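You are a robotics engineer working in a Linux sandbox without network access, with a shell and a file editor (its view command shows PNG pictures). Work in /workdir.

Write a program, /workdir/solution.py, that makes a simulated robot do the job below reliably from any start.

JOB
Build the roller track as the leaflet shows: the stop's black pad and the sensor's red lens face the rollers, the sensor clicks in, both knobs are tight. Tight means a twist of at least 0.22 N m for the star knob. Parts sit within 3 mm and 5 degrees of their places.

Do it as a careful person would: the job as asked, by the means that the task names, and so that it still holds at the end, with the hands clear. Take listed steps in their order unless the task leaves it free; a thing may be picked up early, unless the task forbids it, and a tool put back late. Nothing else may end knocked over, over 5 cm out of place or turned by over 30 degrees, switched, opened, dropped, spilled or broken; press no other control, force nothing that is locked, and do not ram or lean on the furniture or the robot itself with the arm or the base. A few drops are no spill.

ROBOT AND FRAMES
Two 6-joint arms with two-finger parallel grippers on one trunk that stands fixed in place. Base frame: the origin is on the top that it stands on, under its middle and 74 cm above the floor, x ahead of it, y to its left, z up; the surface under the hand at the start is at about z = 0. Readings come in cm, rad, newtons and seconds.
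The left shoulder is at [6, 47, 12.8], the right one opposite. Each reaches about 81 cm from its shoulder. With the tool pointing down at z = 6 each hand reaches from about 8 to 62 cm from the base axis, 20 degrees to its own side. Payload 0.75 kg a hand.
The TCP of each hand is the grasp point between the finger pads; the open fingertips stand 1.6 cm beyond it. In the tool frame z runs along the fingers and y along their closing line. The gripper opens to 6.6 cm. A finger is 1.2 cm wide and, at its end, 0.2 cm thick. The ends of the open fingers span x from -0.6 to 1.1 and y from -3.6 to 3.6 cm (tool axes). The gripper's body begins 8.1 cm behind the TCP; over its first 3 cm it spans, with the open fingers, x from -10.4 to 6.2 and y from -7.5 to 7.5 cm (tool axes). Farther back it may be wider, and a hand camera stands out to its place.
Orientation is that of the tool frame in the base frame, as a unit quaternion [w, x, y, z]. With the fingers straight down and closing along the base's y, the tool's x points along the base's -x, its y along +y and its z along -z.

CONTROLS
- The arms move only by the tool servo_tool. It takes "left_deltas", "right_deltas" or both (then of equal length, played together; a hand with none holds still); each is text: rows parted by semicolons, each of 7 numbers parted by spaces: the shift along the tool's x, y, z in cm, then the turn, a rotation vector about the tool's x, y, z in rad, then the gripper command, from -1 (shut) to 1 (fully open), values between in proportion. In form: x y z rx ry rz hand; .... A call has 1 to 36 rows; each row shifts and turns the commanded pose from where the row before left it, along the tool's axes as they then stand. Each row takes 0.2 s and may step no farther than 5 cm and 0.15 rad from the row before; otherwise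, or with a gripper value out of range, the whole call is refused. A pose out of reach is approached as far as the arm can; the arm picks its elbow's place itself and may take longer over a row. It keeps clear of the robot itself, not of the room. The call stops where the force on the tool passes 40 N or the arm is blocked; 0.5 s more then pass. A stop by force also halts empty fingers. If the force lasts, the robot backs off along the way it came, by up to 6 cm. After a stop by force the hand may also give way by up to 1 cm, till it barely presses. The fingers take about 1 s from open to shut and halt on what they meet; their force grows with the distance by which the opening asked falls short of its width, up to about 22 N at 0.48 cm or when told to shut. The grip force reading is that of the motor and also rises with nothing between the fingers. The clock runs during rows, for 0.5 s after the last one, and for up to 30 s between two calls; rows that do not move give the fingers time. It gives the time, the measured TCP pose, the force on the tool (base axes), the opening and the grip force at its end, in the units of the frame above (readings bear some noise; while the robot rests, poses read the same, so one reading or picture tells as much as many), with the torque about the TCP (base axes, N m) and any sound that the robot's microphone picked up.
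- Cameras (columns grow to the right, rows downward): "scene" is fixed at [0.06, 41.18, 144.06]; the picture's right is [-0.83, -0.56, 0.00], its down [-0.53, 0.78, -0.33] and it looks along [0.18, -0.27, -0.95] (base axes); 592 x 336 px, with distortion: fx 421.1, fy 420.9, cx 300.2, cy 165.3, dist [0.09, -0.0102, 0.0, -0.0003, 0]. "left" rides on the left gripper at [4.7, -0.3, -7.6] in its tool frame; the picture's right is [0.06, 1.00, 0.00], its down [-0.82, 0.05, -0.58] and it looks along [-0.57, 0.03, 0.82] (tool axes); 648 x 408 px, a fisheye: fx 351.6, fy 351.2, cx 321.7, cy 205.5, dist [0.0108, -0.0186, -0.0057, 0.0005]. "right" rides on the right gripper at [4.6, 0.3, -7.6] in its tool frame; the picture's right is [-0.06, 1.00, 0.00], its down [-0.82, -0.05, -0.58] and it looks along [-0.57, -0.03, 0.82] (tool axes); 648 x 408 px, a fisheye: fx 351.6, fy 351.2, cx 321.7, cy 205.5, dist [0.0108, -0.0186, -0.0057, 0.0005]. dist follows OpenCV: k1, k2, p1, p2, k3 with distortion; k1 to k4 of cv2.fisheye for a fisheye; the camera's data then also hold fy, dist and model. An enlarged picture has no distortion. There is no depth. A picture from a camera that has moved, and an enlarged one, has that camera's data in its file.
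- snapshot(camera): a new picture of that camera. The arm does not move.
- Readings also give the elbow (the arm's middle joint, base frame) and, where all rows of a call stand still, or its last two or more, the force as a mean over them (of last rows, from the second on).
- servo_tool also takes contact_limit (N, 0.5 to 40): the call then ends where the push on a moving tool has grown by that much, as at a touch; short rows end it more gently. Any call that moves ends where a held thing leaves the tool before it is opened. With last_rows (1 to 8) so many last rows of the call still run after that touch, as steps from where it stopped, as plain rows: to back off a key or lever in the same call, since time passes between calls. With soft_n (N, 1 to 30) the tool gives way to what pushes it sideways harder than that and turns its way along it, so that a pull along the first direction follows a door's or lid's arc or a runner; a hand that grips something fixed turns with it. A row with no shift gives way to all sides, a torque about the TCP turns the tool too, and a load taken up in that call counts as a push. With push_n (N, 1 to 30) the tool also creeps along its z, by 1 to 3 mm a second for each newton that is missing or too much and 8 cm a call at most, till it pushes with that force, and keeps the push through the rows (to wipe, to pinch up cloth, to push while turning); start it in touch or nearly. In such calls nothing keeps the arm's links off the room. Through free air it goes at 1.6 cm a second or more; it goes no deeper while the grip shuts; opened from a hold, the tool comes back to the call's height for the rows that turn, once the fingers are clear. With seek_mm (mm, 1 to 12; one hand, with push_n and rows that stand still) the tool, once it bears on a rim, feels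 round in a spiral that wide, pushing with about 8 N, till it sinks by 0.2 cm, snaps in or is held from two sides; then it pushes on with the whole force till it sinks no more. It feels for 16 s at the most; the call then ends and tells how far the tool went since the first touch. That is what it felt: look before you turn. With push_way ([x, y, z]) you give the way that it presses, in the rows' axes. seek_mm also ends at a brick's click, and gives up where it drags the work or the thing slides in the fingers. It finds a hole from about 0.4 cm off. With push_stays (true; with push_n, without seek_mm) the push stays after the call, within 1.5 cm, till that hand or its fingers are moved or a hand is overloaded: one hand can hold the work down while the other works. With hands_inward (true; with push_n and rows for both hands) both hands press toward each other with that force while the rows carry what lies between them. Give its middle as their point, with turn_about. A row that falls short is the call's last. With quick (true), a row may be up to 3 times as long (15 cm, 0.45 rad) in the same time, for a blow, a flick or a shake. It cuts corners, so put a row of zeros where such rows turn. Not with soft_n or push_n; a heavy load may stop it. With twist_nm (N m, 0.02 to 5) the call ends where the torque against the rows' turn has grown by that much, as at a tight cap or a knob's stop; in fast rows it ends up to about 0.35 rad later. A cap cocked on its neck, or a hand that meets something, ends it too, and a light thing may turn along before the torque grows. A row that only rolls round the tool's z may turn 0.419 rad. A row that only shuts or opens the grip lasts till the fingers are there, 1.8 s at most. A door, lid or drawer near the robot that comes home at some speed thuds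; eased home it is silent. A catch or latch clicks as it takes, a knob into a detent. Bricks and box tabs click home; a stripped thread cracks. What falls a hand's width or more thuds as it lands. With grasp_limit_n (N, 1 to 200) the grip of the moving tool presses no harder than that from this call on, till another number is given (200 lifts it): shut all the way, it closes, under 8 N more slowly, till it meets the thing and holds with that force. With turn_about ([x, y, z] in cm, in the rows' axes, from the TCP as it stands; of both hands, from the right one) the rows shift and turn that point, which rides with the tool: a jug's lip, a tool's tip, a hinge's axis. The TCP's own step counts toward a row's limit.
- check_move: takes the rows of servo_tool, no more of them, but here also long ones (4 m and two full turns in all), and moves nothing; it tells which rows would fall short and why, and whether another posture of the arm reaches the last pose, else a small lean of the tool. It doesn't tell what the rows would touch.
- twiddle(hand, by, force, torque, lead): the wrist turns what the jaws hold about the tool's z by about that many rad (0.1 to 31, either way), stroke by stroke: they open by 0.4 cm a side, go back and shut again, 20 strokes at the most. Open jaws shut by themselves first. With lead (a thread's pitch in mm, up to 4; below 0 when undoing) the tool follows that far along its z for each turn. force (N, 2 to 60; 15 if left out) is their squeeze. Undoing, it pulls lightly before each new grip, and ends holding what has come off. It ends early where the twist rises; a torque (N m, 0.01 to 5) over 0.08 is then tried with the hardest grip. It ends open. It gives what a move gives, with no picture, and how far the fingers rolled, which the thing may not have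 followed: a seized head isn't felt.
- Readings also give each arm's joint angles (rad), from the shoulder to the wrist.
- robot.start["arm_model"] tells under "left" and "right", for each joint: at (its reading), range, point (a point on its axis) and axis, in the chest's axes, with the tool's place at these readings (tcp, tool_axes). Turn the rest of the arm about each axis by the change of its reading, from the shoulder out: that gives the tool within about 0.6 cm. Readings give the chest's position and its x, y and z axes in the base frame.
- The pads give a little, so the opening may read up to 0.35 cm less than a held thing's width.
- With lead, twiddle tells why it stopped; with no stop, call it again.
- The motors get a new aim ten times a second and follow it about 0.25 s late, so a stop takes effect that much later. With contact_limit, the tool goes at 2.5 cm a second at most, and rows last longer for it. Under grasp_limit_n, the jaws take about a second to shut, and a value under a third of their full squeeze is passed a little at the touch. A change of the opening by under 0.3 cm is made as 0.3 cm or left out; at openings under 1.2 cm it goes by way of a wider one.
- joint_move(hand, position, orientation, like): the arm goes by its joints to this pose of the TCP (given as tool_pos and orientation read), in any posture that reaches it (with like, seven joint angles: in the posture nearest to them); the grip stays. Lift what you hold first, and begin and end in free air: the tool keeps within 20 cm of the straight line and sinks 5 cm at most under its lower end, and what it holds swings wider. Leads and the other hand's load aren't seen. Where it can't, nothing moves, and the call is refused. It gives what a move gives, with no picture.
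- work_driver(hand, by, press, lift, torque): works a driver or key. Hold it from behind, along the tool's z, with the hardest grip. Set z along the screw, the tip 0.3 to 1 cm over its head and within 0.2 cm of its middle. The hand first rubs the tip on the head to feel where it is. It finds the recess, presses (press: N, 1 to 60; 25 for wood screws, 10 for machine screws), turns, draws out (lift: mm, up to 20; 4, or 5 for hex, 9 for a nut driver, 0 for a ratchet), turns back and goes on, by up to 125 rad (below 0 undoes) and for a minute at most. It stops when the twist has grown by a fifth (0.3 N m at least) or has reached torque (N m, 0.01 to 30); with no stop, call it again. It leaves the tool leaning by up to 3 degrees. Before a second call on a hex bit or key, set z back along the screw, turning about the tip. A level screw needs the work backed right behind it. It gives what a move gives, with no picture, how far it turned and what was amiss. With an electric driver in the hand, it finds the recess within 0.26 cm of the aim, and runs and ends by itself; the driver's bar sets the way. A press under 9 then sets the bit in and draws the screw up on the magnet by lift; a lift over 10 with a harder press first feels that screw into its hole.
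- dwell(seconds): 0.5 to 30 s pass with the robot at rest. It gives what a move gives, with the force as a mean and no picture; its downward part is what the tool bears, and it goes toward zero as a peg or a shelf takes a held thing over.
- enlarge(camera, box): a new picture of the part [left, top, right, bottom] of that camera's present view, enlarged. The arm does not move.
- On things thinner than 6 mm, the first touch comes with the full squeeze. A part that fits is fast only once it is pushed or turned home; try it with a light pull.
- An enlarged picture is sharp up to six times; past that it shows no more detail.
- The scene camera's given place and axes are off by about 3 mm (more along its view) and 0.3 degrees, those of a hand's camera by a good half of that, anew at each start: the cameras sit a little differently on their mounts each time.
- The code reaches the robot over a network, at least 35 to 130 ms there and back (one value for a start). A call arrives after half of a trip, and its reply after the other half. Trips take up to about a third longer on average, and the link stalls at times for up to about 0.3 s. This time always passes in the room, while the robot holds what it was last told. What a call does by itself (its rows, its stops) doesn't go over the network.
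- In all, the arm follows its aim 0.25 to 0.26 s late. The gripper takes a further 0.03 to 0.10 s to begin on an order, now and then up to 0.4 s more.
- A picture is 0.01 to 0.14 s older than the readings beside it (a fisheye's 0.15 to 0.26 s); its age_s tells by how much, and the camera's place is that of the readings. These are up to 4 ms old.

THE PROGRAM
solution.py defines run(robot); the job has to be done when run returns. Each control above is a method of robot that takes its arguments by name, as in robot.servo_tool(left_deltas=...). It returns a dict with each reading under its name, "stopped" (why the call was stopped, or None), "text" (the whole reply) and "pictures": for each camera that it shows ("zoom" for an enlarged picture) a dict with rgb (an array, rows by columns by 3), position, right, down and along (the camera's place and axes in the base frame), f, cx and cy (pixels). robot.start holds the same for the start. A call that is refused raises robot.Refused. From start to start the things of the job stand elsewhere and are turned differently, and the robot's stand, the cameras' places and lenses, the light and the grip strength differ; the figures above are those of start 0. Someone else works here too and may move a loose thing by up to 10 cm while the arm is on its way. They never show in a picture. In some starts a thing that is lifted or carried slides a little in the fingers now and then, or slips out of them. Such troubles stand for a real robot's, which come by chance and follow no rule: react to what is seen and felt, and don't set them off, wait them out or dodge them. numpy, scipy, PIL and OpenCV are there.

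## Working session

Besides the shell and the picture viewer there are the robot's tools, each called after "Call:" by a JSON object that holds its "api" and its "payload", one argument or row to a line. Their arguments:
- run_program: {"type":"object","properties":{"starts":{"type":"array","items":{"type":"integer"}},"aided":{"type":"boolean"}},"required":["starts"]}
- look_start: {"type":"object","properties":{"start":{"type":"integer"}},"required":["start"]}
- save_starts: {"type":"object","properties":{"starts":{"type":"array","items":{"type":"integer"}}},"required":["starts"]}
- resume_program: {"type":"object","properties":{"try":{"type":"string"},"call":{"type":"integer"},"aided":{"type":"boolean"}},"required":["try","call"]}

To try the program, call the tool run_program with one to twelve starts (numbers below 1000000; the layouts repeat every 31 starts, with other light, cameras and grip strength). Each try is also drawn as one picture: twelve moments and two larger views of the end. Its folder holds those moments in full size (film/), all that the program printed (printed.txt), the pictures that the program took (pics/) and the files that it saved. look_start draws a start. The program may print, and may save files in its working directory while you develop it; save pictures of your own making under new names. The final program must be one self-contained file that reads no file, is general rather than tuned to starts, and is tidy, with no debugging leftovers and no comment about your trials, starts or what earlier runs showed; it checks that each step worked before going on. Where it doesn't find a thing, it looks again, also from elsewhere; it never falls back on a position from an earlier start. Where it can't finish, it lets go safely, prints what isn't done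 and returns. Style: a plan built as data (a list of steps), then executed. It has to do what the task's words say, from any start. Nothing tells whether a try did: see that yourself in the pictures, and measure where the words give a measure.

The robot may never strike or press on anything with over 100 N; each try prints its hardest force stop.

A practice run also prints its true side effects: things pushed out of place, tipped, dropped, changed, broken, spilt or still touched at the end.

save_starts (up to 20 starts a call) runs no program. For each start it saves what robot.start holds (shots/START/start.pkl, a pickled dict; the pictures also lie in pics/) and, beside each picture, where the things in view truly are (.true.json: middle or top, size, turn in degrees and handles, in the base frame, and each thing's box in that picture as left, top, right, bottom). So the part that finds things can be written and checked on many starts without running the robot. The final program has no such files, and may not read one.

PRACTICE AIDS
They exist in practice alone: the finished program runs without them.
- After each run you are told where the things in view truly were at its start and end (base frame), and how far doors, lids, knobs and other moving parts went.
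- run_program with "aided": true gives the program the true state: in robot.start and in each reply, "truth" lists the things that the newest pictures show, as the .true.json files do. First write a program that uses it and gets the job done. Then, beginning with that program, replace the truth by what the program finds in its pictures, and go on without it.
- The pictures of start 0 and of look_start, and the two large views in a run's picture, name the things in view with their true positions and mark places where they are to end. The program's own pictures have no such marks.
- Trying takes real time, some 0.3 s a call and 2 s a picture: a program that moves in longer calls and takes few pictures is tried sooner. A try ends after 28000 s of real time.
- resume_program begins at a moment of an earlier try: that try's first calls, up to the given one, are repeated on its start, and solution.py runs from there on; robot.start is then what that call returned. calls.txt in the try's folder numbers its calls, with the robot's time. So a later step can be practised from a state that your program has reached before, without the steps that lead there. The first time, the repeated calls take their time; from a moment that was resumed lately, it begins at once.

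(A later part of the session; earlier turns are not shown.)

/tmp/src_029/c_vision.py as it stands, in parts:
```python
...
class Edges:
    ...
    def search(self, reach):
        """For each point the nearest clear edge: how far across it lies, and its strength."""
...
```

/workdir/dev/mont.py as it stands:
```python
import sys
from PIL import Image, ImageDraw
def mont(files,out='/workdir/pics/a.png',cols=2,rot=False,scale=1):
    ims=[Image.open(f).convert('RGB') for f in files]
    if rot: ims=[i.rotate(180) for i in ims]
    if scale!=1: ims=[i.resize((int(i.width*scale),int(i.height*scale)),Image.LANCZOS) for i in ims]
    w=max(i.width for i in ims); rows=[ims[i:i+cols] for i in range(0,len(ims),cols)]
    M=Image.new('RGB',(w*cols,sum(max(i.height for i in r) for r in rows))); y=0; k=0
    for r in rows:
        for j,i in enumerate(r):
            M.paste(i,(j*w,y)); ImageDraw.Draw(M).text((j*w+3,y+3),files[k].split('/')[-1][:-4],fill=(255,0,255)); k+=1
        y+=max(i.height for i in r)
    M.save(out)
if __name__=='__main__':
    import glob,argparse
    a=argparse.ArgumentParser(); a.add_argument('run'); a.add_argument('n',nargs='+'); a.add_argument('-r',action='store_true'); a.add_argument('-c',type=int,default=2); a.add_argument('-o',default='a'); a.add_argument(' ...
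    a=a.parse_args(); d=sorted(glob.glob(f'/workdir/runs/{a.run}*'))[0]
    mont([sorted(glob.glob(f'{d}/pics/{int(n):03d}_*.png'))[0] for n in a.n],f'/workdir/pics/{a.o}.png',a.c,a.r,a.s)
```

```bash
cd /workdir; awk -F'|' '$1>=38 && $1<=125' runs/030_start70/dev.log | grep -v -E 'shade|roller|cradle' | cut -c1-170 | head -150
```

```text
38|73 sort end stop ['100.5/0.80', '96.5/0.78']
38|73 fit#14  scene z x1.8 end stop m0.80 n253 d1.22/1.3 e[ 0.46 -0.94  0.  ]
38|73 sweep scene sensor 0.70 [ 60.15 -25.78   0.71]
39|73 sort sensor ['21.0/0.83', '21.8/0.78', '27.7/0.95', '19.0/0.74']
39|73 fit#15  scene z x0.8 sensor m0.95 n51 d0.57/3.5 e[-0.2  -0.1   0.02]
39|73 sweep scene star knob 0.70 [42.6 50.7  0. ]
40|73 sort star knob ['13.2/0.75', '10.6/0.74', '13.6/0.75']
40|73 fit#16  scene z x0.7 star knob m0.75 n39 d0.11/8.4 e[-0.9   0.2  -0.05]
40|73 sweep scene star knob 0.50 [ 16.2 -28.2   0. ]
41|73 sort star knob ['-2.6/0.34', '-2.2/0.35', '-2.5/0.34']
41|73 fit#17 no scene z x1.0 star knob m0.35 n33 d0.85/1.8 e[ -5.3  -73.7   -0.05]
41|73 sweep scene star knob 0.45 [ 32.7 -62.1   0. ]
41|73 sweep scene star knob 0.45 [20.7 45.9  0. ]
41|73 travel left [27.08 34.24 34.63] routes [0.5] 2.50 2.50
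45|85 sweep left guide rail 0.70 [52.5 24.5  0. ]
46|85 fit#22  left z x0.7 guide rail m0.98 n398 d0.08/0.6 e[-0.9   0.7  -0.02]
46|85 sweep left star knob 0.39 [41.4 50.4  0. ]
46|85 sweep left star knob 0.37 [ 59.4 -24.    0. ]
46|85 sweep left star knob 0.33 [43.5 19.8  0. ]
46|85 sweep left star knob 0.31 [21.9 20.1  0. ]
46|85 travel left [33. 45. 22.] routes [0.5] 2.50 2.50
47|93 travel right [ 27.06 -34.29  34.67] routes [0.5] 2.50 2.50
54|98 sweep right star knob 0.38 [ 15.3 -28.2   0. ]
54|98 sweep right star knob 0.36 [ 45.6 -11.1   0. ]
54|98 sweep right star knob 0.35 [ 23.7 -28.5   0. ]
54|98 sweep right star knob 0.35 [ 33.  -62.4   0. ]
54|98 travel right [ 33. -45.  22.] routes [0.5] 2.50 2.50
55|105 travel left [38.88 35.98 33.08] routes [0.5] 2.50 2.50
58|111 sweep left star knob 0.38 [42.6 50.4  0. ]
58|111 sweep left star knob 0.34 [55.8 46.5  0. ]
58|111 sweep left star knob 0.32 [44.4 21.   0. ]
58|111 sweep left star knob 0.31 [ 34.8 -19.2   0. ]
58|111 travel left [33. 45. 22.] routes [0.5] 2.50 2.50
59|116 travel right [ 38.84 -36.03  33.12] routes [0.5] 2.50 2.50
62|122 sweep right star knob 0.38 [ 33.6 -28.2   0. ]
62|122 sweep right star knob 0.35 [ 46.2 -18.3   0. ]
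62|122 sweep right star knob 0.35 [ 57.6 -62.7   0. ]
62|122 sweep right star knob 0.34 [ 54.3 -61.8   0. ]
62|122 travel right [ 33. -45.  22.] routes [0.5] 2.50 2.50
63|127 travel left [38.86 19.38 30.53] routes [0.5] 2.50 2.50
66|132 sweep left star knob 0.44 [ 74.4 -59.7   0. ]
66|132 sweep left star knob 0.38 [ 59.4 -24.9   0. ]
66|132 sweep left star knob 0.36 [ 27.6 -29.4   0. ]
66|132 sweep left star knob 0.36 [ 75.6 -61.8   0. ]
66|132 travel left [33. 45. 22.] routes [0.5] 2.50 2.50
67|136 travel right [ 38.84 -19.44  30.55] routes [0.5] 2.50 2.50
70|141 sweep right star knob 0.34 [ 45.  -11.1   0. ]
70|141 sweep right star knob 0.33 [25.2 23.1  0. ]
70|141 sweep right star knob 0.32 [ 62.4 -19.8   0. ]
70|141 sweep right star knob 0.31 [72.6 66.3  0. ]
70|141 travel right [ 33. -45.  22.] routes [0.5] 2.50 2.50
71|145 travel left [26.11 47.96 34.63] routes [0.5] 2.50 2.50
74|152 sweep left star knob 0.46 [41.7 51.3  0. ]
74|152 sweep left star knob 0.43 [20.4 46.2  0. ]
74|152 sweep left star knob 0.32 [21.6 19.8  0. ]
74|152 sweep left star knob 0.31 [42.3 40.2  0. ]
74|152 travel left [33. 45. 22.] routes [0.5] 2.50 2.50
75|158 travel right [ 26.06 -47.98  34.67] routes [0.5] 2.50 2.50
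78|165 sweep right star knob 0.39 [ 18.6 -28.2   0. ]
78|165 sweep right star knob 0.37 [ 30.  -27.9   0. ]
78|165 sweep right star knob 0.37 [ 25.5 -62.7   0. ]
78|165 sweep right star knob 0.37 [ 31.2 -53.1   0. ]
78|165 travel right [ 33. -45.  22.] routes [0.5] 2.50 2.50
79|171 travel left [24.3  15.34 33.08] routes [0.5] 2.50 2.50
82|176 sweep left star knob 0.51 [ 63.  -60.6   0. ]
83|176 sort star knob ['-20.6/0.06', '-22.1/0.05', '-21.6/0.03']
83|176 fit#27 no left z x1.0 star knob m0.06 n58 d0.82/0.3 e[  19.5  -111.1    -0.05]
83|176 sweep left star knob 0.49 [ 27.6 -60.6   0. ]
83|176 sweep left star knob 0.48 [ 25.5 -28.2   0. ]
83|176 sweep left star knob 0.47 [ 55.2 -60.9   0. ]
83|176 travel left [33. 45. 22.] routes [0.5] 2.50 2.50
84|182 travel right [ 24.3  -15.41  33.12] routes [0.5] 2.50 2.50
87|188 sweep right star knob 0.63 [31.2 67.5  0. ]
88|188 sort star knob ['-15.3/0.11', '-15.4/0.09', '-15.4/0.11']
88|188 fit#28 no right z x1.6 star knob m0.11 n49 d1.17/0.2 e[-12.3   17.    -0.05]
88|188 sweep right star knob 0.62 [39.9 67.2  0. ]
88|188 sort star knob ['-13.9/0.10', '-14.3/0.09', '-13.5/0.12']
88|188 fit#29 no right z x0.8 star knob m0.12 n47 d0.59/3.0 e[-3.6  16.7  -0.05]
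88|188 sweep right star knob 0.56 [33.6 66.9  0. ]
88|188 sort star knob ['-15.6/0.07', '-16.7/0.10', '-16.0/0.07']
88|188 fit#30 no right z x0.4 star knob m0.07 n48 d0.21/4.0 e[-9.9  16.4  -0.05]
88|188 sweep right star knob 0.56 [37.5 66.9  0. ]
88|188 sort star knob ['-15.5/0.12', '-16.3/0.11', '-15.6/0.08']
88|188 fit#31 no right z x2.4 star knob m0.12 n46 d1.73/0.9 e[-6.   16.4  -0.05]
90|188 sweep scene star knob 0.49 [41.7 51.3  0. ]
90|188 sweep scene star knob 0.44 [20.7 45.9  0. ]
90|188 sweep scene star knob 0.44 [ 75.9 -62.1   0. ]
90|188 sweep scene star knob 0.40 [ 67.2 -61.8   0. ]
90|188 travel right [ 33. -45.  22.] routes [0.5] 2.50 2.50
93|196 sweep scene star knob 0.72 [42.2  50.34  4.62]
94|196 sort star knob ['1.7/0.45', '1.8/0.44', '3.2/0.51']
94|196 fit#33 no scene z x1.5 star knob m0.51 n40 d0.25/17.3 e[-2.1   0.8   3.32]
94|196 sweep scene star knob 0.65 [48.03 -4.28  6.12]
95|196 sort star knob ['2.9/0.52', '4.2/0.54', '4.0/0.54']
95|196 fit#34 no scene z x0.7 star knob m0.54 n33 d0.25/8.0 e[  3.3  -55.     4.82]
95|196 sweep scene star knob 0.63 [38.07 52.72  6.12]
96|196 sort star knob ['2.8/0.50', '4.9/0.56', '7.5/0.62']
96|196 fit#35  scene z x1.8 star knob m0.62 n41 d0.85/18.2 e[-4.2   2.    4.82]
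96|196 left off [ 1.    0.43 -0.09 -3.79  2.85  0.96] sd [0.15 0.18 0.27 0.1  0.16 0.27] sag [ 0.02 -0.52 -0.76  0.07  0.17 -0.02] fr [0.34 0.3  0.5  0.07 0.11 0.44]
96|196 right off [ 0.99  0.15 -0.15 -1.39  1.    1.27] sd [0.13 0.19 0.29 0.11 0.18 0.26] sag [ 0.06 -0.36 -0.83  0.13 -0.    0.18] fr [0.34 0.33 0.47 0.2  0.14 0.44]
96|196    frame [34.8   3.94  3.26] -88 e[-0.83  0.24  0.  ]
96|196    leaflet [68.    6.2  13.25] -1 
96|196    bench [16.84  4.7  50.  ] 0 
96|196    guide rail [53.34 -6.35  0.78] 86 e[-0.66  0.15 -0.02]
96|196    guide rail [52.56 24.41  0.78] 88 e[-0.84  0.61 -0.02]
96|196    end stop [ 41.27 -48.38   2.5 ] 112 e[-0.33 -0.18 -0.  ]
96|196    sensor [ 60.79 -27.2    1.01] -146 e[-0.61  0.3   0.01]
96|196    star knob [42.58 50.62  1.25] 28 e[-0.92  0.12 -0.05]
96|196    star knob [39.84 52.19  6.35] 69 e[-3.66  1.69  5.05]
96|196 real 171s cpu 28s pics 41
96|196 travel left [38.48 52.17 19.64] routes [0.5] 2.50 2.50
99|209 sweep left star knob 0.70 [41.84 51.19  1.5 ]
99|209 sweep left star knob 0.70 [41.84 51.19  5.5 ]
99|209 sweep left star knob 0.55 [40.14 52.45  6.12]
99|209 sweep left star knob 0.61 [40.31 50.97  4.62]
99|209 sweep left star knob 0.62 [40.16 50.27  4.62]
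99|209 sweep left star knob 0.53 [42.64 49.93  4.62]
99|209 sweep left star knob 0.62 [43.07 51.41  4.62]
99|209 sweep left star knob 0.56 [42.92 52.12  4.62]
99|209 sweep left star knob 0.67 [41.11 52.36  3.86]
99|209 sweep left star knob 0.62 [40.46 51.81  3.86]
99|209 sweep left star knob 0.68 [40.74 50.24  3.86]
99|209 sweep left star knob 0.70 [42.94 50.24  2.36]
99|209 sweep left star knob 0.73 [43.36 50.98  2.36]
99|209 sweep left star knob 0.67 [43.21 51.81  2.36]
99|209    guess 25 m0.67 n104 [42.4  51.06  2.34] up [ 0.03  0.04 -1.  ] e[-1.1   0.56  1.04]
99|209    guess 6 m0.51 n81 [42.45 51.04  1.17] up [ 0.03 -0.04  1.  ] e[-1.05  0.54 -0.13]
99|209    guess 3 m0.46 n90 [42.42 51.03  1.18] up [ 0.03 -0.03  1.  ] e[-1.08  0.53 -0.12]
99|209    guess 2 m0.44 n103 [42.56 50.9   2.09] up [-0.35  0.71  0.61] e[-0.94  0.4   0.79]
99|209 fit#36 guess left z x0.3 star knob m0.68 n104 d0.02/0.0 e[-1.1   0.56  1.04]
99|209 travel left [39.48 44.38 17.18] routes [0.5] 2.50 2.50
102|229    guess 51 m0.71 n181 [42.47 50.99  2.17] up [ 0. -0. -1.] e[-1.03  0.49  0.87]
102|229    guess 41 m0.70 n150 [42.47 51.    1.05] up [ 0.01 -0.02  1.  ] e[-1.03  0.5  -0.25]
102|229    guess 37 m0.66 n159 [42.46 50.99  1.06] up [ 0.01 -0.01  1.  ] e[-1.04  0.49 -0.24]
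102|229    guess 0 m0.44 n152 [42.5  50.94  2.33] up [-0.06 -0.18 -0.98] e[-1.    0.44  1.03]
102|229 fit#37 guess left z x0.5 star knob m0.75 n77 d0.06/0.1 e[-1.03  0.49  0.87]
102|229 travel left [37.5  59.65 17.18] routes [0.5] 2.50 2.50
106|242    guess 56 m0.63 n267 [42.47 50.98  2.19] up [ 0. -0. -1.] e[-1.03  0.48  0.89]
106|242    guess 51 m0.65 n219 [42.47 50.99  1.07] up [ 0.01 -0.02  1.  ] e[-1.03  0.49 -0.23]
106|242    guess 48 m0.63 n229 [42.47 50.99  1.08] up [ 0.01 -0.01  1.  ] e[-1.03  0.49 -0.22]
106|242    guess -4 m0.40 n265 [42.82 50.94  1.45] up [-0.02  0.76  0.65] e[-0.68  0.44  0.15]
106|242 fit#38 guess left z x0.2 star knob m0.46 n86 d0.02/0.0 e[-1.03  0.48  0.89]
106|242 travel left [31.61 26.6  13.98] routes [0.5] 2.50 2.50
110|250 travel left [31.52 26.42  5.78] routes [0.15] 2.50 1.61
113|253 settled 0.12
114|255 settled 0.11
119|261 travel left [33.21 17.65  7.14] routes [-0.48  0.15] 2.48 1.34
124|266 inhand [0.22 0.01 0.7 ] [-126.91 -127.59    0.06] sd [0.02 0.06 0.05 0.15 0.   0.15]
125|268 settled 0.05
```

```bash
cd /workdir; awk -F'|' '$1>=38 && $1<=100' runs/029_start42/dev.log | grep -v -E 'shade|roller|cradle' | cut -c1-170 | head -90;  awk -F'|' '$1>=38 && $1<=80' runs/029_start39/dev.log | grep -v -E 'shade|roller|cradle' | cut -c1-170 | head -70
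```

```text
42|77 sweep scene leaflet 0.58 [64.5 -7.   0. ]
42|77 fit#18  scene  x0.5 leaflet m0.99 n79 d0.36/0.0 
42|77 sweep scene bench 0.40 [ 76. -72.   0.]
42|77 fit#19  scene  x0.1 bench m0.94 n55 d0.07/0.0 
42|77 sweep scene guide rail 0.84 [49.  34.5  0. ]
43|77 fit#20  scene z x0.7 guide rail m0.99 n290 d0.39/1.2 e[ 0.1   0.1  -0.02]
43|77 sweep scene guide rail 0.82 [ 50. -20.   0.]
44|77 fit#21  scene z x0.4 guide rail m0.99 n290 d0.20/0.6 e[ 0.1  -0.5  -0.02]
44|77 sweep scene end stop 0.33 [47.5 33.   0. ]
44|77 sweep scene end stop 0.33 [25.   8.5  0. ]
44|77 sweep scene end stop 0.32 [ 32.  -32.5   0. ]
44|77 sweep scene end stop 0.32 [ 27.5 -14.    0. ]
44|77 sweep scene sensor 0.60 [ 50.85 -37.48   0.71]
45|77 sort sensor ['39.1/0.93', '27.4/0.73', '31.5/0.83', '29.9/0.76']
45|77 fit#22  scene z x0.4 sensor m0.93 n74 d0.34/0.5 e[ 0.2  -0.    0.02]
45|77 sweep scene star knob 0.71 [31.5 46.5  0. ]
46|77 sort star knob ['21.1/0.93', '19.7/0.92', '19.8/0.93']
46|77 fit#23  scene z x0.1 star knob m0.93 n40 d0.05/0.2 e[ 0.1  -0.3  -0.05]
46|77 sweep scene star knob 0.70 [27.3 38.4  0. ]
46|77 sort star knob ['22.7/0.98', '22.3/0.98', '20.2/0.97']
46|77 fit#24  scene z x0.6 star knob m0.98 n39 d0.17/7.1 e[ 0.1  -0.2  -0.05]
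46|77 travel left [28.59 35.8  34.93] routes [0.5] 2.50 2.50
49|90 sweep left end stop 0.51 [29. 29.  0.]
50|90 sort end stop ['-3.3/0.40', '-86.1/0.23']
50|90 fit#25 no left z x1.9 end stop m0.40 n370 d1.57/0.3 e[-9.9  88.34  0.  ]
50|90 sweep left end stop 0.39 [34.5 29.   0. ]
50|90 sweep left end stop 0.33 [23.5 29.   0. ]
50|90 sweep left end stop 0.33 [29.  23.5  0. ]
50|90 travel left [33. 45. 22.] routes [0.5] 2.50 2.50
51|95 travel right [ 28.63 -35.62  34.56] routes [0.5] 2.50 2.50
56|99 sweep right end stop 0.38 [ 33. -33.   0.]
56|99 sweep right end stop 0.34 [ 62.  -47.5   0. ]
56|99 sweep right end stop 0.33 [ 55.  -44.5   0. ]
56|99 sweep right end stop 0.32 [ 43.  -58.5   0. ]
56|99 travel right [ 33. -45.  22.] routes [0.5] 2.50 2.50
57|103 travel left [38.88 36.12 33.38] routes [0.5] 2.50 2.50
60|109 sweep left end stop 0.33 [47.5 33.5  0. ]
60|109 sweep left end stop 0.30 [44.5 -4.   0. ]
60|109 sweep left end stop 0.28 [29.5 18.5  0. ]
60|109 sweep left end stop 0.28 [44.5  1.5  0. ]
60|109 travel left [33. 45. 22.] routes [0.5] 2.50 2.50
61|114 travel right [ 39.07 -35.97  33.05] routes [0.5] 2.50 2.50
64|120 sweep right end stop 0.33 [ 42.5 -58.5   0. ]
64|120 sweep right end stop 0.32 [45.  8.  0.]
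64|120 sweep right end stop 0.30 [45.5 -5.   0. ]
64|120 sweep right end stop 0.30 [44.5 14.   0. ]
64|120 travel right [ 33. -45.  22.] routes [0.5] 2.50 2.50
65|125 travel left [38.87 19.54 30.81] routes [0.5] 2.50 2.50
68|130 sweep left end stop 0.32 [ 74. -68.   0.]
68|130 sweep left end stop 0.32 [ 66.5 -51.    0. ]
68|130 sweep left end stop 0.31 [ 71.  -61.5   0. ]
68|130 sweep left end stop 0.28 [ 69.  -56.5   0. ]
68|130 travel left [33. 45. 22.] routes [0.5] 2.50 2.50
69|134 travel right [ 39.04 -19.29  30.53] routes [0.5] 2.50 2.50
72|139 sweep right end stop 0.38 [30.5 13.   0. ]
72|139 sweep right end stop 0.37 [73. 64.  0.]
72|139 sweep right end stop 0.36 [75.5 69.5  0. ]
72|139 sweep right end stop 0.34 [68. 53.  0.]
72|139 travel right [ 33. -45.  22.] routes [0.5] 2.50 2.50
73|144 travel left [27.54 51.85 34.93] routes [0.5] 2.50 2.50
76|149 sweep left end stop 0.33 [47. 36.  0.]
76|149 sweep left end stop 0.28 [56. 71.  0.]
76|149 sweep left end stop 0.28 [14. 12.  0.]
76|149 sweep left end stop 0.27 [12.   6.5  0. ]
76|149 travel left [33. 45. 22.] routes [0.5] 2.50 2.50
77|153 travel right [ 27.63 -51.68  34.56] routes [0.5] 2.50 2.50
80|158 sweep right end stop 0.44 [ 36.5 -61.    0. ]
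80|158 sweep right end stop 0.39 [ 29.  -62.5   0. ]
80|158 sweep right end stop 0.35 [ 42. -60.   0.]
80|158 sweep right end stop 0.35 [ 33. -48.   0.]
80|158 travel right [ 33. -45.  22.] routes [0.5] 2.50 2.50
81|162 travel left [24.39 15.45 33.38] routes [0.5] 2.50 2.50
84|168 sweep left end stop 0.70 [ 38.5 -60.5   0. ]
85|168 sort end stop ['108.5/0.77', '76.2/0.62']
85|168 fit#28  left z x4.0 end stop m0.77 n314 d1.24/9.4 e[-0.34 -1.14  0.  ]
85|168 left off [-1.09 -0.06 -0.41  3.62  0.01  1.84] sd [0.16 0.26 0.43 0.11 0.25 0.28] sag [ 0.23 -0.74 -0.44 -0.05  0.03  0.27] fr [0.39 0.38 0.43 0.18 0.05 0.47]
85|168 right off [ 1.47  0.2  -0.22 -4.35 -0.53 -5.58] sd [0.19 0.22 0.3  0.1  0.17 0.28] sag [ 0.25 -0.55 -0.39  0.02 -0.09  0.17] fr [0.25 0.33 0.34 0.14 0.09 0.39]
85|168    frame [28.27 -7.23  3.26] -83 e[ 0.15 -0.33  0.  ]
85|168    leaflet [64.22 -7.16 13.25] -0 
85|168    bench [12.55 -5.52 50.  ] 0 
85|168    guide rail [49.05 34.15  0.78] 100 e[ 0.15 -0.25 -0.02]
85|168    guide rail [ 50.09 -19.82   0.78] 80 e[ 0.19 -0.32 -0.02]
85|168    end stop [ 39.48 -61.3    2.5 ] 105 e[ 0.58 -1.8  -0.  ]
85|168    sensor [ 51.92 -39.62   1.01] 30 e[ 0.22 -0.32  0.01]
85|168    star knob [31.57 46.45  1.25] -0 e[ 0.17 -0.35 -0.05]
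85|168    star knob [27.37 38.23  1.25] 27 e[ 0.17 -0.37 -0.05]
85|168 real 158s cpu 21s pics 34
85|168 travel left [29.95 15.67 13.98] routes [0.5] 2.50 2.50
89|176 travel left [29.88 15.64  5.78] routes [0.15] 2.50 1.61
92|179 settled 0.23
41|76 sweep scene leaflet 0.46 [67.5  6.5  0. ]
41|76 fit#18  scene  x0.3 leaflet m0.99 n65 d0.15/0.2 
41|76 sweep scene bench 0.29 [ 80.  -61.5   0. ]
41|76 fit#19  scene  x0.4 bench m0.97 n40 d0.27/0.1 
41|76 sweep scene guide rail 0.86 [52.5 24.5  0. ]
42|76 fit#20  scene z x0.9 guide rail m0.99 n308 d0.42/0.5 e[-0.9   0.7  -0.02]
42|76 sweep scene guide rail 0.85 [53. -6.  0.]
43|76 fit#21  scene z x0.7 guide rail m0.99 n315 d0.24/1.3 e[-1.    0.5  -0.02]
43|76 sweep scene end stop 0.37 [ 23.5 -20.5   0. ]
43|76 sweep scene end stop 0.36 [51.  23.5  0. ]
43|76 sweep scene end stop 0.34 [ 23.  -28.5   0. ]
43|76 sweep scene end stop 0.34 [44.  1.  0.]
43|76 sweep scene sensor 0.71 [ 59.85 -25.18   0.71]
44|76 sort sensor ['33.0/0.81', '31.1/0.74', '41.9/0.92', '28.8/0.72']
44|76 fit#22  scene z x0.6 sensor m0.92 n81 d0.23/3.1 e[-0.5   0.5   0.02]
44|76 sweep scene star knob 0.75 [42.3 50.7  0. ]
45|76 sort star knob ['24.3/0.96', '24.2/0.96', '21.7/0.96']
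45|76 fit#23  scene z x0.7 star knob m0.96 n44 d0.04/8.9 e[-1.2   0.2  -0.05]
45|76 sweep scene star knob 0.70 [20.4 45.6  0. ]
46|76 sort star knob ['23.5/0.92', '23.8/0.92', '21.0/0.92']
46|76 fit#24  scene z x0.7 star knob m0.92 n46 d0.17/7.5 e[-1.1   0.1  -0.05]
46|76 travel left [27.05 34.2  34.82] routes [0.5] 2.50 2.50
49|92 sweep left end stop 0.42 [30.5 39.5  0. ]
49|92 sweep left end stop 0.36 [25.5 39.   0. ]
49|92 sweep left end stop 0.35 [30.  28.5  0. ]
49|92 sweep left end stop 0.32 [36.  39.5  0. ]
49|92 travel left [33. 45. 22.] routes [0.5] 2.50 2.50
50|97 travel right [ 27.35 -34.28  34.34] routes [0.5] 2.50 2.50
54|102 sweep right end stop 0.43 [ 41. -48.   0.]
54|102 sweep right end stop 0.36 [ 35. -51.   0.]
54|102 sweep right end stop 0.35 [ 55.  -57.5   0. ]
54|102 sweep right end stop 0.35 [19.5  2.5  0. ]
54|102 travel right [ 33. -45.  22.] routes [0.5] 2.50 2.50
55|107 travel left [38.83 35.95 33.27] routes [0.5] 2.50 2.50
58|113 sweep left end stop 0.31 [ 43.  -10.5   0. ]
58|113 sweep left end stop 0.30 [44.5  9.   0. ]
58|113 sweep left end stop 0.30 [ 43. -16.   0.]
58|113 sweep left end stop 0.30 [42.5 26.   0. ]
58|113 travel left [33. 45. 22.] routes [0.5] 2.50 2.50
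59|118 travel right [ 39.17 -36.06  32.84] routes [0.5] 2.50 2.50
62|124 sweep right end stop 0.41 [ 45.  -46.5   0. ]
62|124 sweep right end stop 0.38 [ 40.  -48.5   0. ]
62|124 sweep right end stop 0.33 [ 49.5 -43.5   0. ]
62|124 sweep right end stop 0.30 [44.5  1.   0. ]
62|124 travel right [ 33. -45.  22.] routes [0.5] 2.50 2.50
63|129 travel left [38.78 19.39 30.71] routes [0.5] 2.50 2.50
66|134 sweep left end stop 0.35 [ 27. -17.   0.]
66|134 sweep left end stop 0.34 [52. -4.  0.]
66|134 sweep left end stop 0.33 [ 21.5 -16.5   0. ]
66|134 sweep left end stop 0.33 [ 60.5 -40.5   0. ]
66|134 travel left [33. 45. 22.] routes [0.5] 2.50 2.50
67|139 travel right [ 39.2  -19.32  30.33] routes [0.5] 2.50 2.50
70|144 sweep right end stop 0.35 [72.5 59.   0. ]
70|144 sweep right end stop 0.35 [75.5 65.5  0. ]
70|144 sweep right end stop 0.34 [59.  29.5  0. ]
70|144 sweep right end stop 0.34 [65. 43.  0.]
70|144 travel right [ 33. -45.  22.] routes [0.5] 2.50 2.50
71|148 travel left [26.1  47.91 34.82] routes [0.5] 2.50 2.50
74|155 sweep left end stop 0.35 [28.5 40.   0. ]
74|155 sweep left end stop 0.32 [39. 14.  0.]
74|155 sweep left end stop 0.31 [40.5  8.5  0. ]
74|155 sweep left end stop 0.31 [34.  40.5  0. ]
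74|155 travel left [33. 45. 22.] routes [0.5] 2.50 2.50
75|161 travel right [ 26.31 -48.13  34.34] routes [0.5] 2.50 2.50
78|168 sweep right end stop 0.61 [ 41.5 -48.5   0. ]
79|168 sort end stop ['180.4/0.79', '266.6/0.97']
79|168 fit#26  right z x2.1 end stop m0.97 n472 d0.50/1.4 e[-0.16 -0.16  0.  ]
79|168 left off [ 1.12  0.35  0.08 -3.82  2.82  1.18] sd [0.15 0.24 0.36 0.12 0.2  0.28] sag [ 0.14 -0.73 -0.44  0.11 -0.03  0.17] fr [0.38 0.39 0.47 0.11 0.16 0.45]
79|168 right off [ 1.09  0.19 -0.27 -1.29  1.15  1.28] sd [0.14 0.16 0.26 0.1  0.18 0.26] sag [-0.21 -0.64 -0.19  0.15 -0.28 -0.06] fr [0.35 0.33 0.35 0.19 0.06 0.53]
79|168    frame [34.66  3.97  3.26] -88 e[-0.97  0.27  0.  ]
```

```bash
cd /workdir; ls runs/030_start70/pics | head -40; awk -F'|' '$1>=125' runs/030_start70/dev.log | grep -E 'STEP|SETB|knob' | grep -v -E 'SEATED' | cut -c1-150 | tail -60
```

```text
000_left.json
000_left.png
000_right.json
000_right.png
000_scene.json
000_scene.png
008_scene.json
008_scene.png
009_zoom.json
009_zoom.png
013_left.json
013_left.png
017_left.json
017_left.png
021_left.json
021_left.png
025_left.json
025_left.png
031_right.json
031_right.png
034_right.json
034_right.png
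038_right.json
038_right.png
042_right.json
042_right.png
046_scene.json
046_scene.png
047_zoom.json
047_zoom.png
048_zoom.json
048_zoom.png
049_zoom.json
049_zoom.png
050_zoom.json
050_zoom.png
051_zoom.json
051_zoom.png
053_zoom.json
053_zoom.png
136|279 ==== STEP steel roller in slot 2 0
167|317 ==== STEP steel roller in slot 3 0
200|374 ==== STEP steel roller in slot 4 0
240|437 ==== STEP brake roller in slot 5 0
272|486 ==== STEP brake roller in slot 6 0
287|513 SETBACK the brake roller has slipped out
287|513 ==== STEP brake roller in slot 6 1
336|592 ==== STEP end stop in its slot 0
381|654 ==== STEP sensor clicked in 0
388|671 SETBACK the sensor is not where it was
388|671 ==== STEP sensor clicked in 1
402|709 SETBACK no way is seen to bring the sensor to its place
402|709 ==== STEP sensor clicked in 2
415|748 SETBACK no way is seen to bring the sensor to its place
415|748 ==== STEP sensor clicked in 3
428|784 SETBACK no way is seen to bring the sensor to its place
428|784 ==== STEP sensor clicked in 4
441|819 SETBACK no way is seen to bring the sensor to its place
441|819 ==== STEP sensor clicked in 5
454|856 SETBACK no way is seen to bring the sensor to its place
454|856 ==== STEP sensor clicked in 6
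467|893 SETBACK no way is seen to bring the sensor to its place
467|893 ==== STEP sensor clicked in 7
480|928 SETBACK no way is seen to bring the sensor to its place
480|928 ==== STEP hands clear 0
481|937    star knob [42.25 50.75  1.25] 29 e[-1.25  0.25 -0.05]
481|937    star knob [42.49 50.97  1.25] 29 e[-1.01  0.47 -0.05]
```

View /workdir/runs/030_start70/pics/046_scene.png

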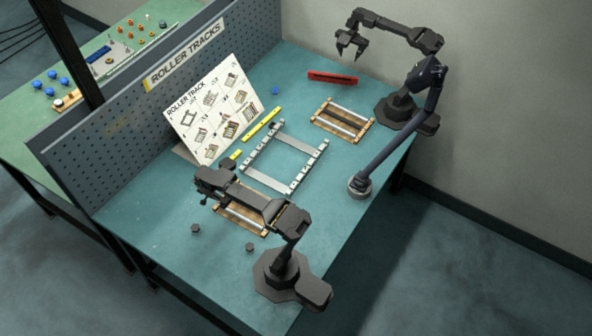

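```bash
cd /workdir; ls runs/030_start70/pics | grep png | sed -n 20,50p | tr '\n' ' '; cat dev/ld.py; cat dev/fm.py
```

```text
053_zoom.png 057_left.png 058_zoom.png 059_zoom.png 065_right.png 066_zoom.png 067_zoom.png 068_zoom.png 069_zoom.png 075_left.png 080_right.png 085_left.png 090_right.png 095_left.png 100_right.png 105_left.png 106_zoom.png 111_right.png 112_zoom.png 113_scene.png 114_zoom.png 117_scene.png 118_zoom.png 119_zoom.png 120_zoom.png 124_zoom.png 128_zoom.png 133_zoom.png 136_left.png 141_left.png 144_left.png import glob,json,pickle,sys,os,time
sys.path.insert(0,"/workdir/dev"); import hooks; DEV=hooks.Dev(globals()); DEV.opt={}; DEV.f=sys.stdout
for _f in sorted(glob.glob('/workdir/src/*.py')): exec(compile(''.join('\n' if l.rstrip().endswith('#F') else l for l in open(_f)),_f,'exec'))
np.set_printoptions(precision=2,suppress=True,linewidth=170)
def q2R(q): return Rotation.from_quat([q[1],q[2],q[3],q[0]]).as_matrix()
def overlay(view,edges,scale=2,search=2.5):
    im=cv2.resize(view.rgb,None,fx=scale,fy=scale,interpolation=cv2.INTER_CUBIC)
    for e in edges:
        if not len(e) or e.view is not view: continue
        o,s=e.search(search)
        for p,n,oo,ss in zip(e.pixels,e.across,o,s):
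            c=(0,255,0) if ss>0 and abs(oo)<1.2 else (255,0,255) if ss==0 else (255,128,0)
            cv2.circle(im,tuple(int(v) for v in ((p+.5)*scale-.5)*16),12,c,-1,cv2.LINE_AA,4)
    return im
def show(ims,cols=2,out='a'):
    w=max(i.shape[1] for i in ims); h=max(i.shape[0] for i in ims); M=np.zeros((h*((len(ims)+cols-1)//cols),w*cols,3),np.uint8)
    for k,i in enumerate(ims): M[k//cols*h:k//cols*h+i.shape[0],k%cols*w:k%cols*w+i.shape[1]]=i
    cv2.imwrite(f'/workdir/pics/{out}.png',M[...,::-1])
def tpose(t):
    T=flat(*t['centre'][:2],t['yaw']*DEG)
    return T@pose((-2.25,-1.4,0)) if t['name']=='track frame' else T
def loadfit(run,n):
    d=pickle.load(open(glob.glob(f'/workdir/runs/{run}*/fits/{n:03d}.pkl')[0],'rb')); v=View.__new__(View); v.__dict__.update(d['view'])
    v.rgb=cv2.imdecode(d['png'],1); v.image=cv2.GaussianBlur(v.rgb.astype(np.float32),(0,0),0.7)
    def sh(n):
        x=FINGERS[n] if isinstance(n,int) else globals()[n]
        return x.shape if isinstance(x,Kind) else x
    f=Fit(v,d['start'][0],[(sh(a),b) for a,b in zip(d['shapes'],d['start'][1:])],np.eye(len(d['root'])),[(sh(a),b) for a,b in d['others']],[(sh(a),b) for a,b in d['riders']])
    f.root=d['root']; f.x=np.zeros(len(d['x'])); f.x0=d['x']; f.d=d; return f
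def ov(f,scale=1): return overlay(f.view,[e for _,e,_ in f.edges()],scale)
def parfit(fits,make,P,steps,rounds=2):
    """coordinate search on shape parameters for the summed score"""
    def val(P):
        S=make(P); t=0
        for f in fits: f.shapes[0]=S; x=f.x.copy(); f.refine((4,3)); t+=f.match[0]; f.xn=f.x; f.x=x
        return t/len(fits)
    best=val(P)
    for s in steps:
      for r in range(rounds):
        for k in P:
            for d in (s,-s):
                Q=dict(P); Q[k]+=d; v=val(Q)
                if v>best:
                    best,P=v,Q
                    for f in fits: f.x=f.xn
                    break
      print(s,round(best,3),{k:round(v,3) for k,v in P.items()})
    val(P); return P
def loadcell(run,call):
    import glob
    G=globals()
    class U(pickle.Unpickler):
        def persistent_load(p,n): return None if n=='robot' else G[n]
    return U(open(glob.glob('/workdir/runs/%s*/cp/%d.pkl'%(run,call))[0],'rb')).load()
def why(c,arm,tool,gap,without=()):
    pts,r=hand_balls(gap); P=np.vstack([apply(tool,pts),arm.balls(tool[None])[0]]); r=np.r_[r,np.full(6,6.)]
    for n,b in [('top',(TOP,pose())),('trunk',(TRUNK,pose()))]+[(t.kind.name,t.body) for t in c.standing(without)]+[('other',b) for b in c.other(arm).bodies()]:
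        d=distance(P,[b],8.5)-r
        if d.min()<1.5: print('   ',n,'%.2f'%d.min(),d.argmin(),len(d),P[d.argmin()])
import sys,glob; sys.path.insert(0,'/workdir/dev')
from mont import mont
import argparse
a=argparse.ArgumentParser(); a.add_argument('run'); a.add_argument('n',nargs='+'); a.add_argument('-c',type=int,default=2); a.add_argument('-o',default='a'); a.add_argument('-s',type=float,default=1)
a=a.parse_args(); d=sorted(glob.glob(f'/workdir/runs/{a.run}*'))[0]
mont([f'{d}/fits/{int(n):03d}.jpg' for n in a.n],f'/workdir/pics/{a.o}.png',a.c,False,a.s)
```

```bash
cd /workdir; ls shots | tr '\n' ' '; ls dev; python3 - <<'E'
import glob,re,numpy as np,collections
R=collections.defaultdict(list)
for d in sorted(glob.glob('runs/02[6-9]*')+glob.glob('runs/03*')):
    try: L=open(d+'/dev.log').read().split('\n')
    except: continue
    # true places from final survey state
    pl=collections.defaultdict(list); end=None
    for i,l in enumerate(L):
        if ' real ' in l: end=i; break
        m=re.match(r'\d+\|\d+    ([a-z ]+) \[\s*(\S+)\s+(\S+)\s+(\S+?)\s*\] \S+ e\[\s*(\S+)\s+(\S+)',l)
        if m and abs(float(m[5]))+abs(float(m[6]))<4: pl[m[1]].append((float(m[2]),float(m[3])))
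    for l in L[:end]:
        m=re.search(r'sweep (\w+) ([a-z ]+) (\S+) \[\s*(\S+)\s+(\S+)\s+(\S+?)\s*\]',l)
        if m and m[2] in pl and float(m[6])<1:
            dd=np.linalg.norm(np.array(pl[m[2]])-(float(m[4]),float(m[5])),axis=1).min()
            R[m[2],'scene' if m[1]=='scene' else 'hand',dd<3.2].append(float(m[3]))
for k in sorted(R): v=np.sort(R[k]); print(k,len(v),v[:14] if k[2] else v[::-1][:14])
E
```

```text
0 1 10 11 12 13 14 15 2 3 4 5 6 7 8 9 __pycache__
base0.py
build.py
cam0.py
err.pkl
fallen.py
fm.py
hooks.py
ld.py
lg.sh
load.py
mock.py
mockall.sh
mont.py
moved.py
old
pmodels.py
sub.py
t_aim.py
t_col.py
t_err.py
t_err2.py
t_finger.py
t_frame.py
t_frame2.py
t_leaf.py
t_match.py
t_mockdbg.py
t_parts.py
t_parts2.py
t_probe.py
t_reach.py
t_steps.py
t_sweep.py
t_tint.py
('cradle', 'hand', np.False_) 12 [0.44 0.43 0.43 0.41 0.39 0.38 0.38 0.38 0.36 0.32 0.29 0.29]
('cradle', 'hand', np.True_) 12 [0.39 0.58 0.63 0.64 0.64 0.66 0.67 0.67 0.67 0.72 0.73 0.74]
('cradle', 'scene', np.False_) 20 [0.43 0.43 0.42 0.42 0.41 0.41 0.41 0.4  0.39 0.39 0.39 0.38 0.37 0.36]
('cradle', 'scene', np.True_) 68 [0.51 0.59 0.6  0.6  0.61 0.61 0.62 0.63 0.63 0.64 0.65 0.66 0.67 0.67]
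('end stop', 'hand', np.False_) 229 [0.51 0.45 0.45 0.44 0.44 0.43 0.43 0.42 0.42 0.41 0.41 0.41 0.41 0.4 ]
('end stop', 'hand', np.True_) 22 [0.3  0.34 0.35 0.36 0.36 0.38 0.38 0.4  0.41 0.43 0.44 0.57 0.57 0.57]
('end stop', 'scene', np.False_) 38 [0.44 0.43 0.43 0.41 0.41 0.4  0.4  0.39 0.39 0.39 0.39 0.39 0.39 0.38]
('end stop', 'scene', np.True_) 31 [0.38 0.38 0.38 0.4  0.44 0.47 0.5  0.51 0.52 0.54 0.57 0.58 0.59 0.61]
('frame', 'hand', np.False_) 1 [0.56]
('frame', 'hand', np.True_) 3 [0.51 0.53 0.53]
('frame', 'scene', np.False_) 16 [0.73 0.71 0.69 0.62 0.46 0.44 0.42 0.42 0.41 0.41 0.41 0.4  0.36 0.35]
('frame', 'scene', np.True_) 29 [0.64 0.66 0.67 0.68 0.68 0.68 0.69 0.69 0.69 0.69 0.69 0.69 0.7  0.7 ]
('guide rail', 'hand', np.False_) 2 [0.41 0.4 ]
('guide rail', 'hand', np.True_) 8 [0.37 0.54 0.58 0.6  0.66 0.7  0.71 0.77]
('guide rail', 'scene', np.False_) 18 [0.65 0.64 0.64 0.63 0.63 0.62 0.55 0.53 0.52 0.51 0.5  0.49 0.49 0.48]
('guide rail', 'scene', np.True_) 66 [0.44 0.57 0.68 0.69 0.72 0.72 0.74 0.76 0.79 0.82 0.82 0.82 0.82 0.82]
('sensor', 'scene', np.True_) 36 [0.56 0.59 0.6  0.6  0.61 0.62 0.66 0.67 0.68 0.69 0.69 0.69 0.69 0.69]
('star knob', 'hand', np.False_) 49 [0.63 0.62 0.56 0.56 0.51 0.49 0.48 0.47 0.44 0.43 0.42 0.39 0.38 0.38]
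('star knob', 'hand', np.True_) 21 [0.35 0.37 0.38 0.39 0.46 0.51 0.53 0.59 0.59 0.6  0.62 0.62 0.63 0.63]
('star knob', 'scene', np.False_) 44 [0.52 0.5  0.46 0.45 0.45 0.45 0.45 0.44 0.44 0.44 0.44 0.43 0.43 0.43]
('star knob', 'scene', np.True_) 60 [0.46 0.47 0.49 0.5  0.5  0.55 0.62 0.64 0.64 0.64 0.65 0.66 0.66 0.69]
```

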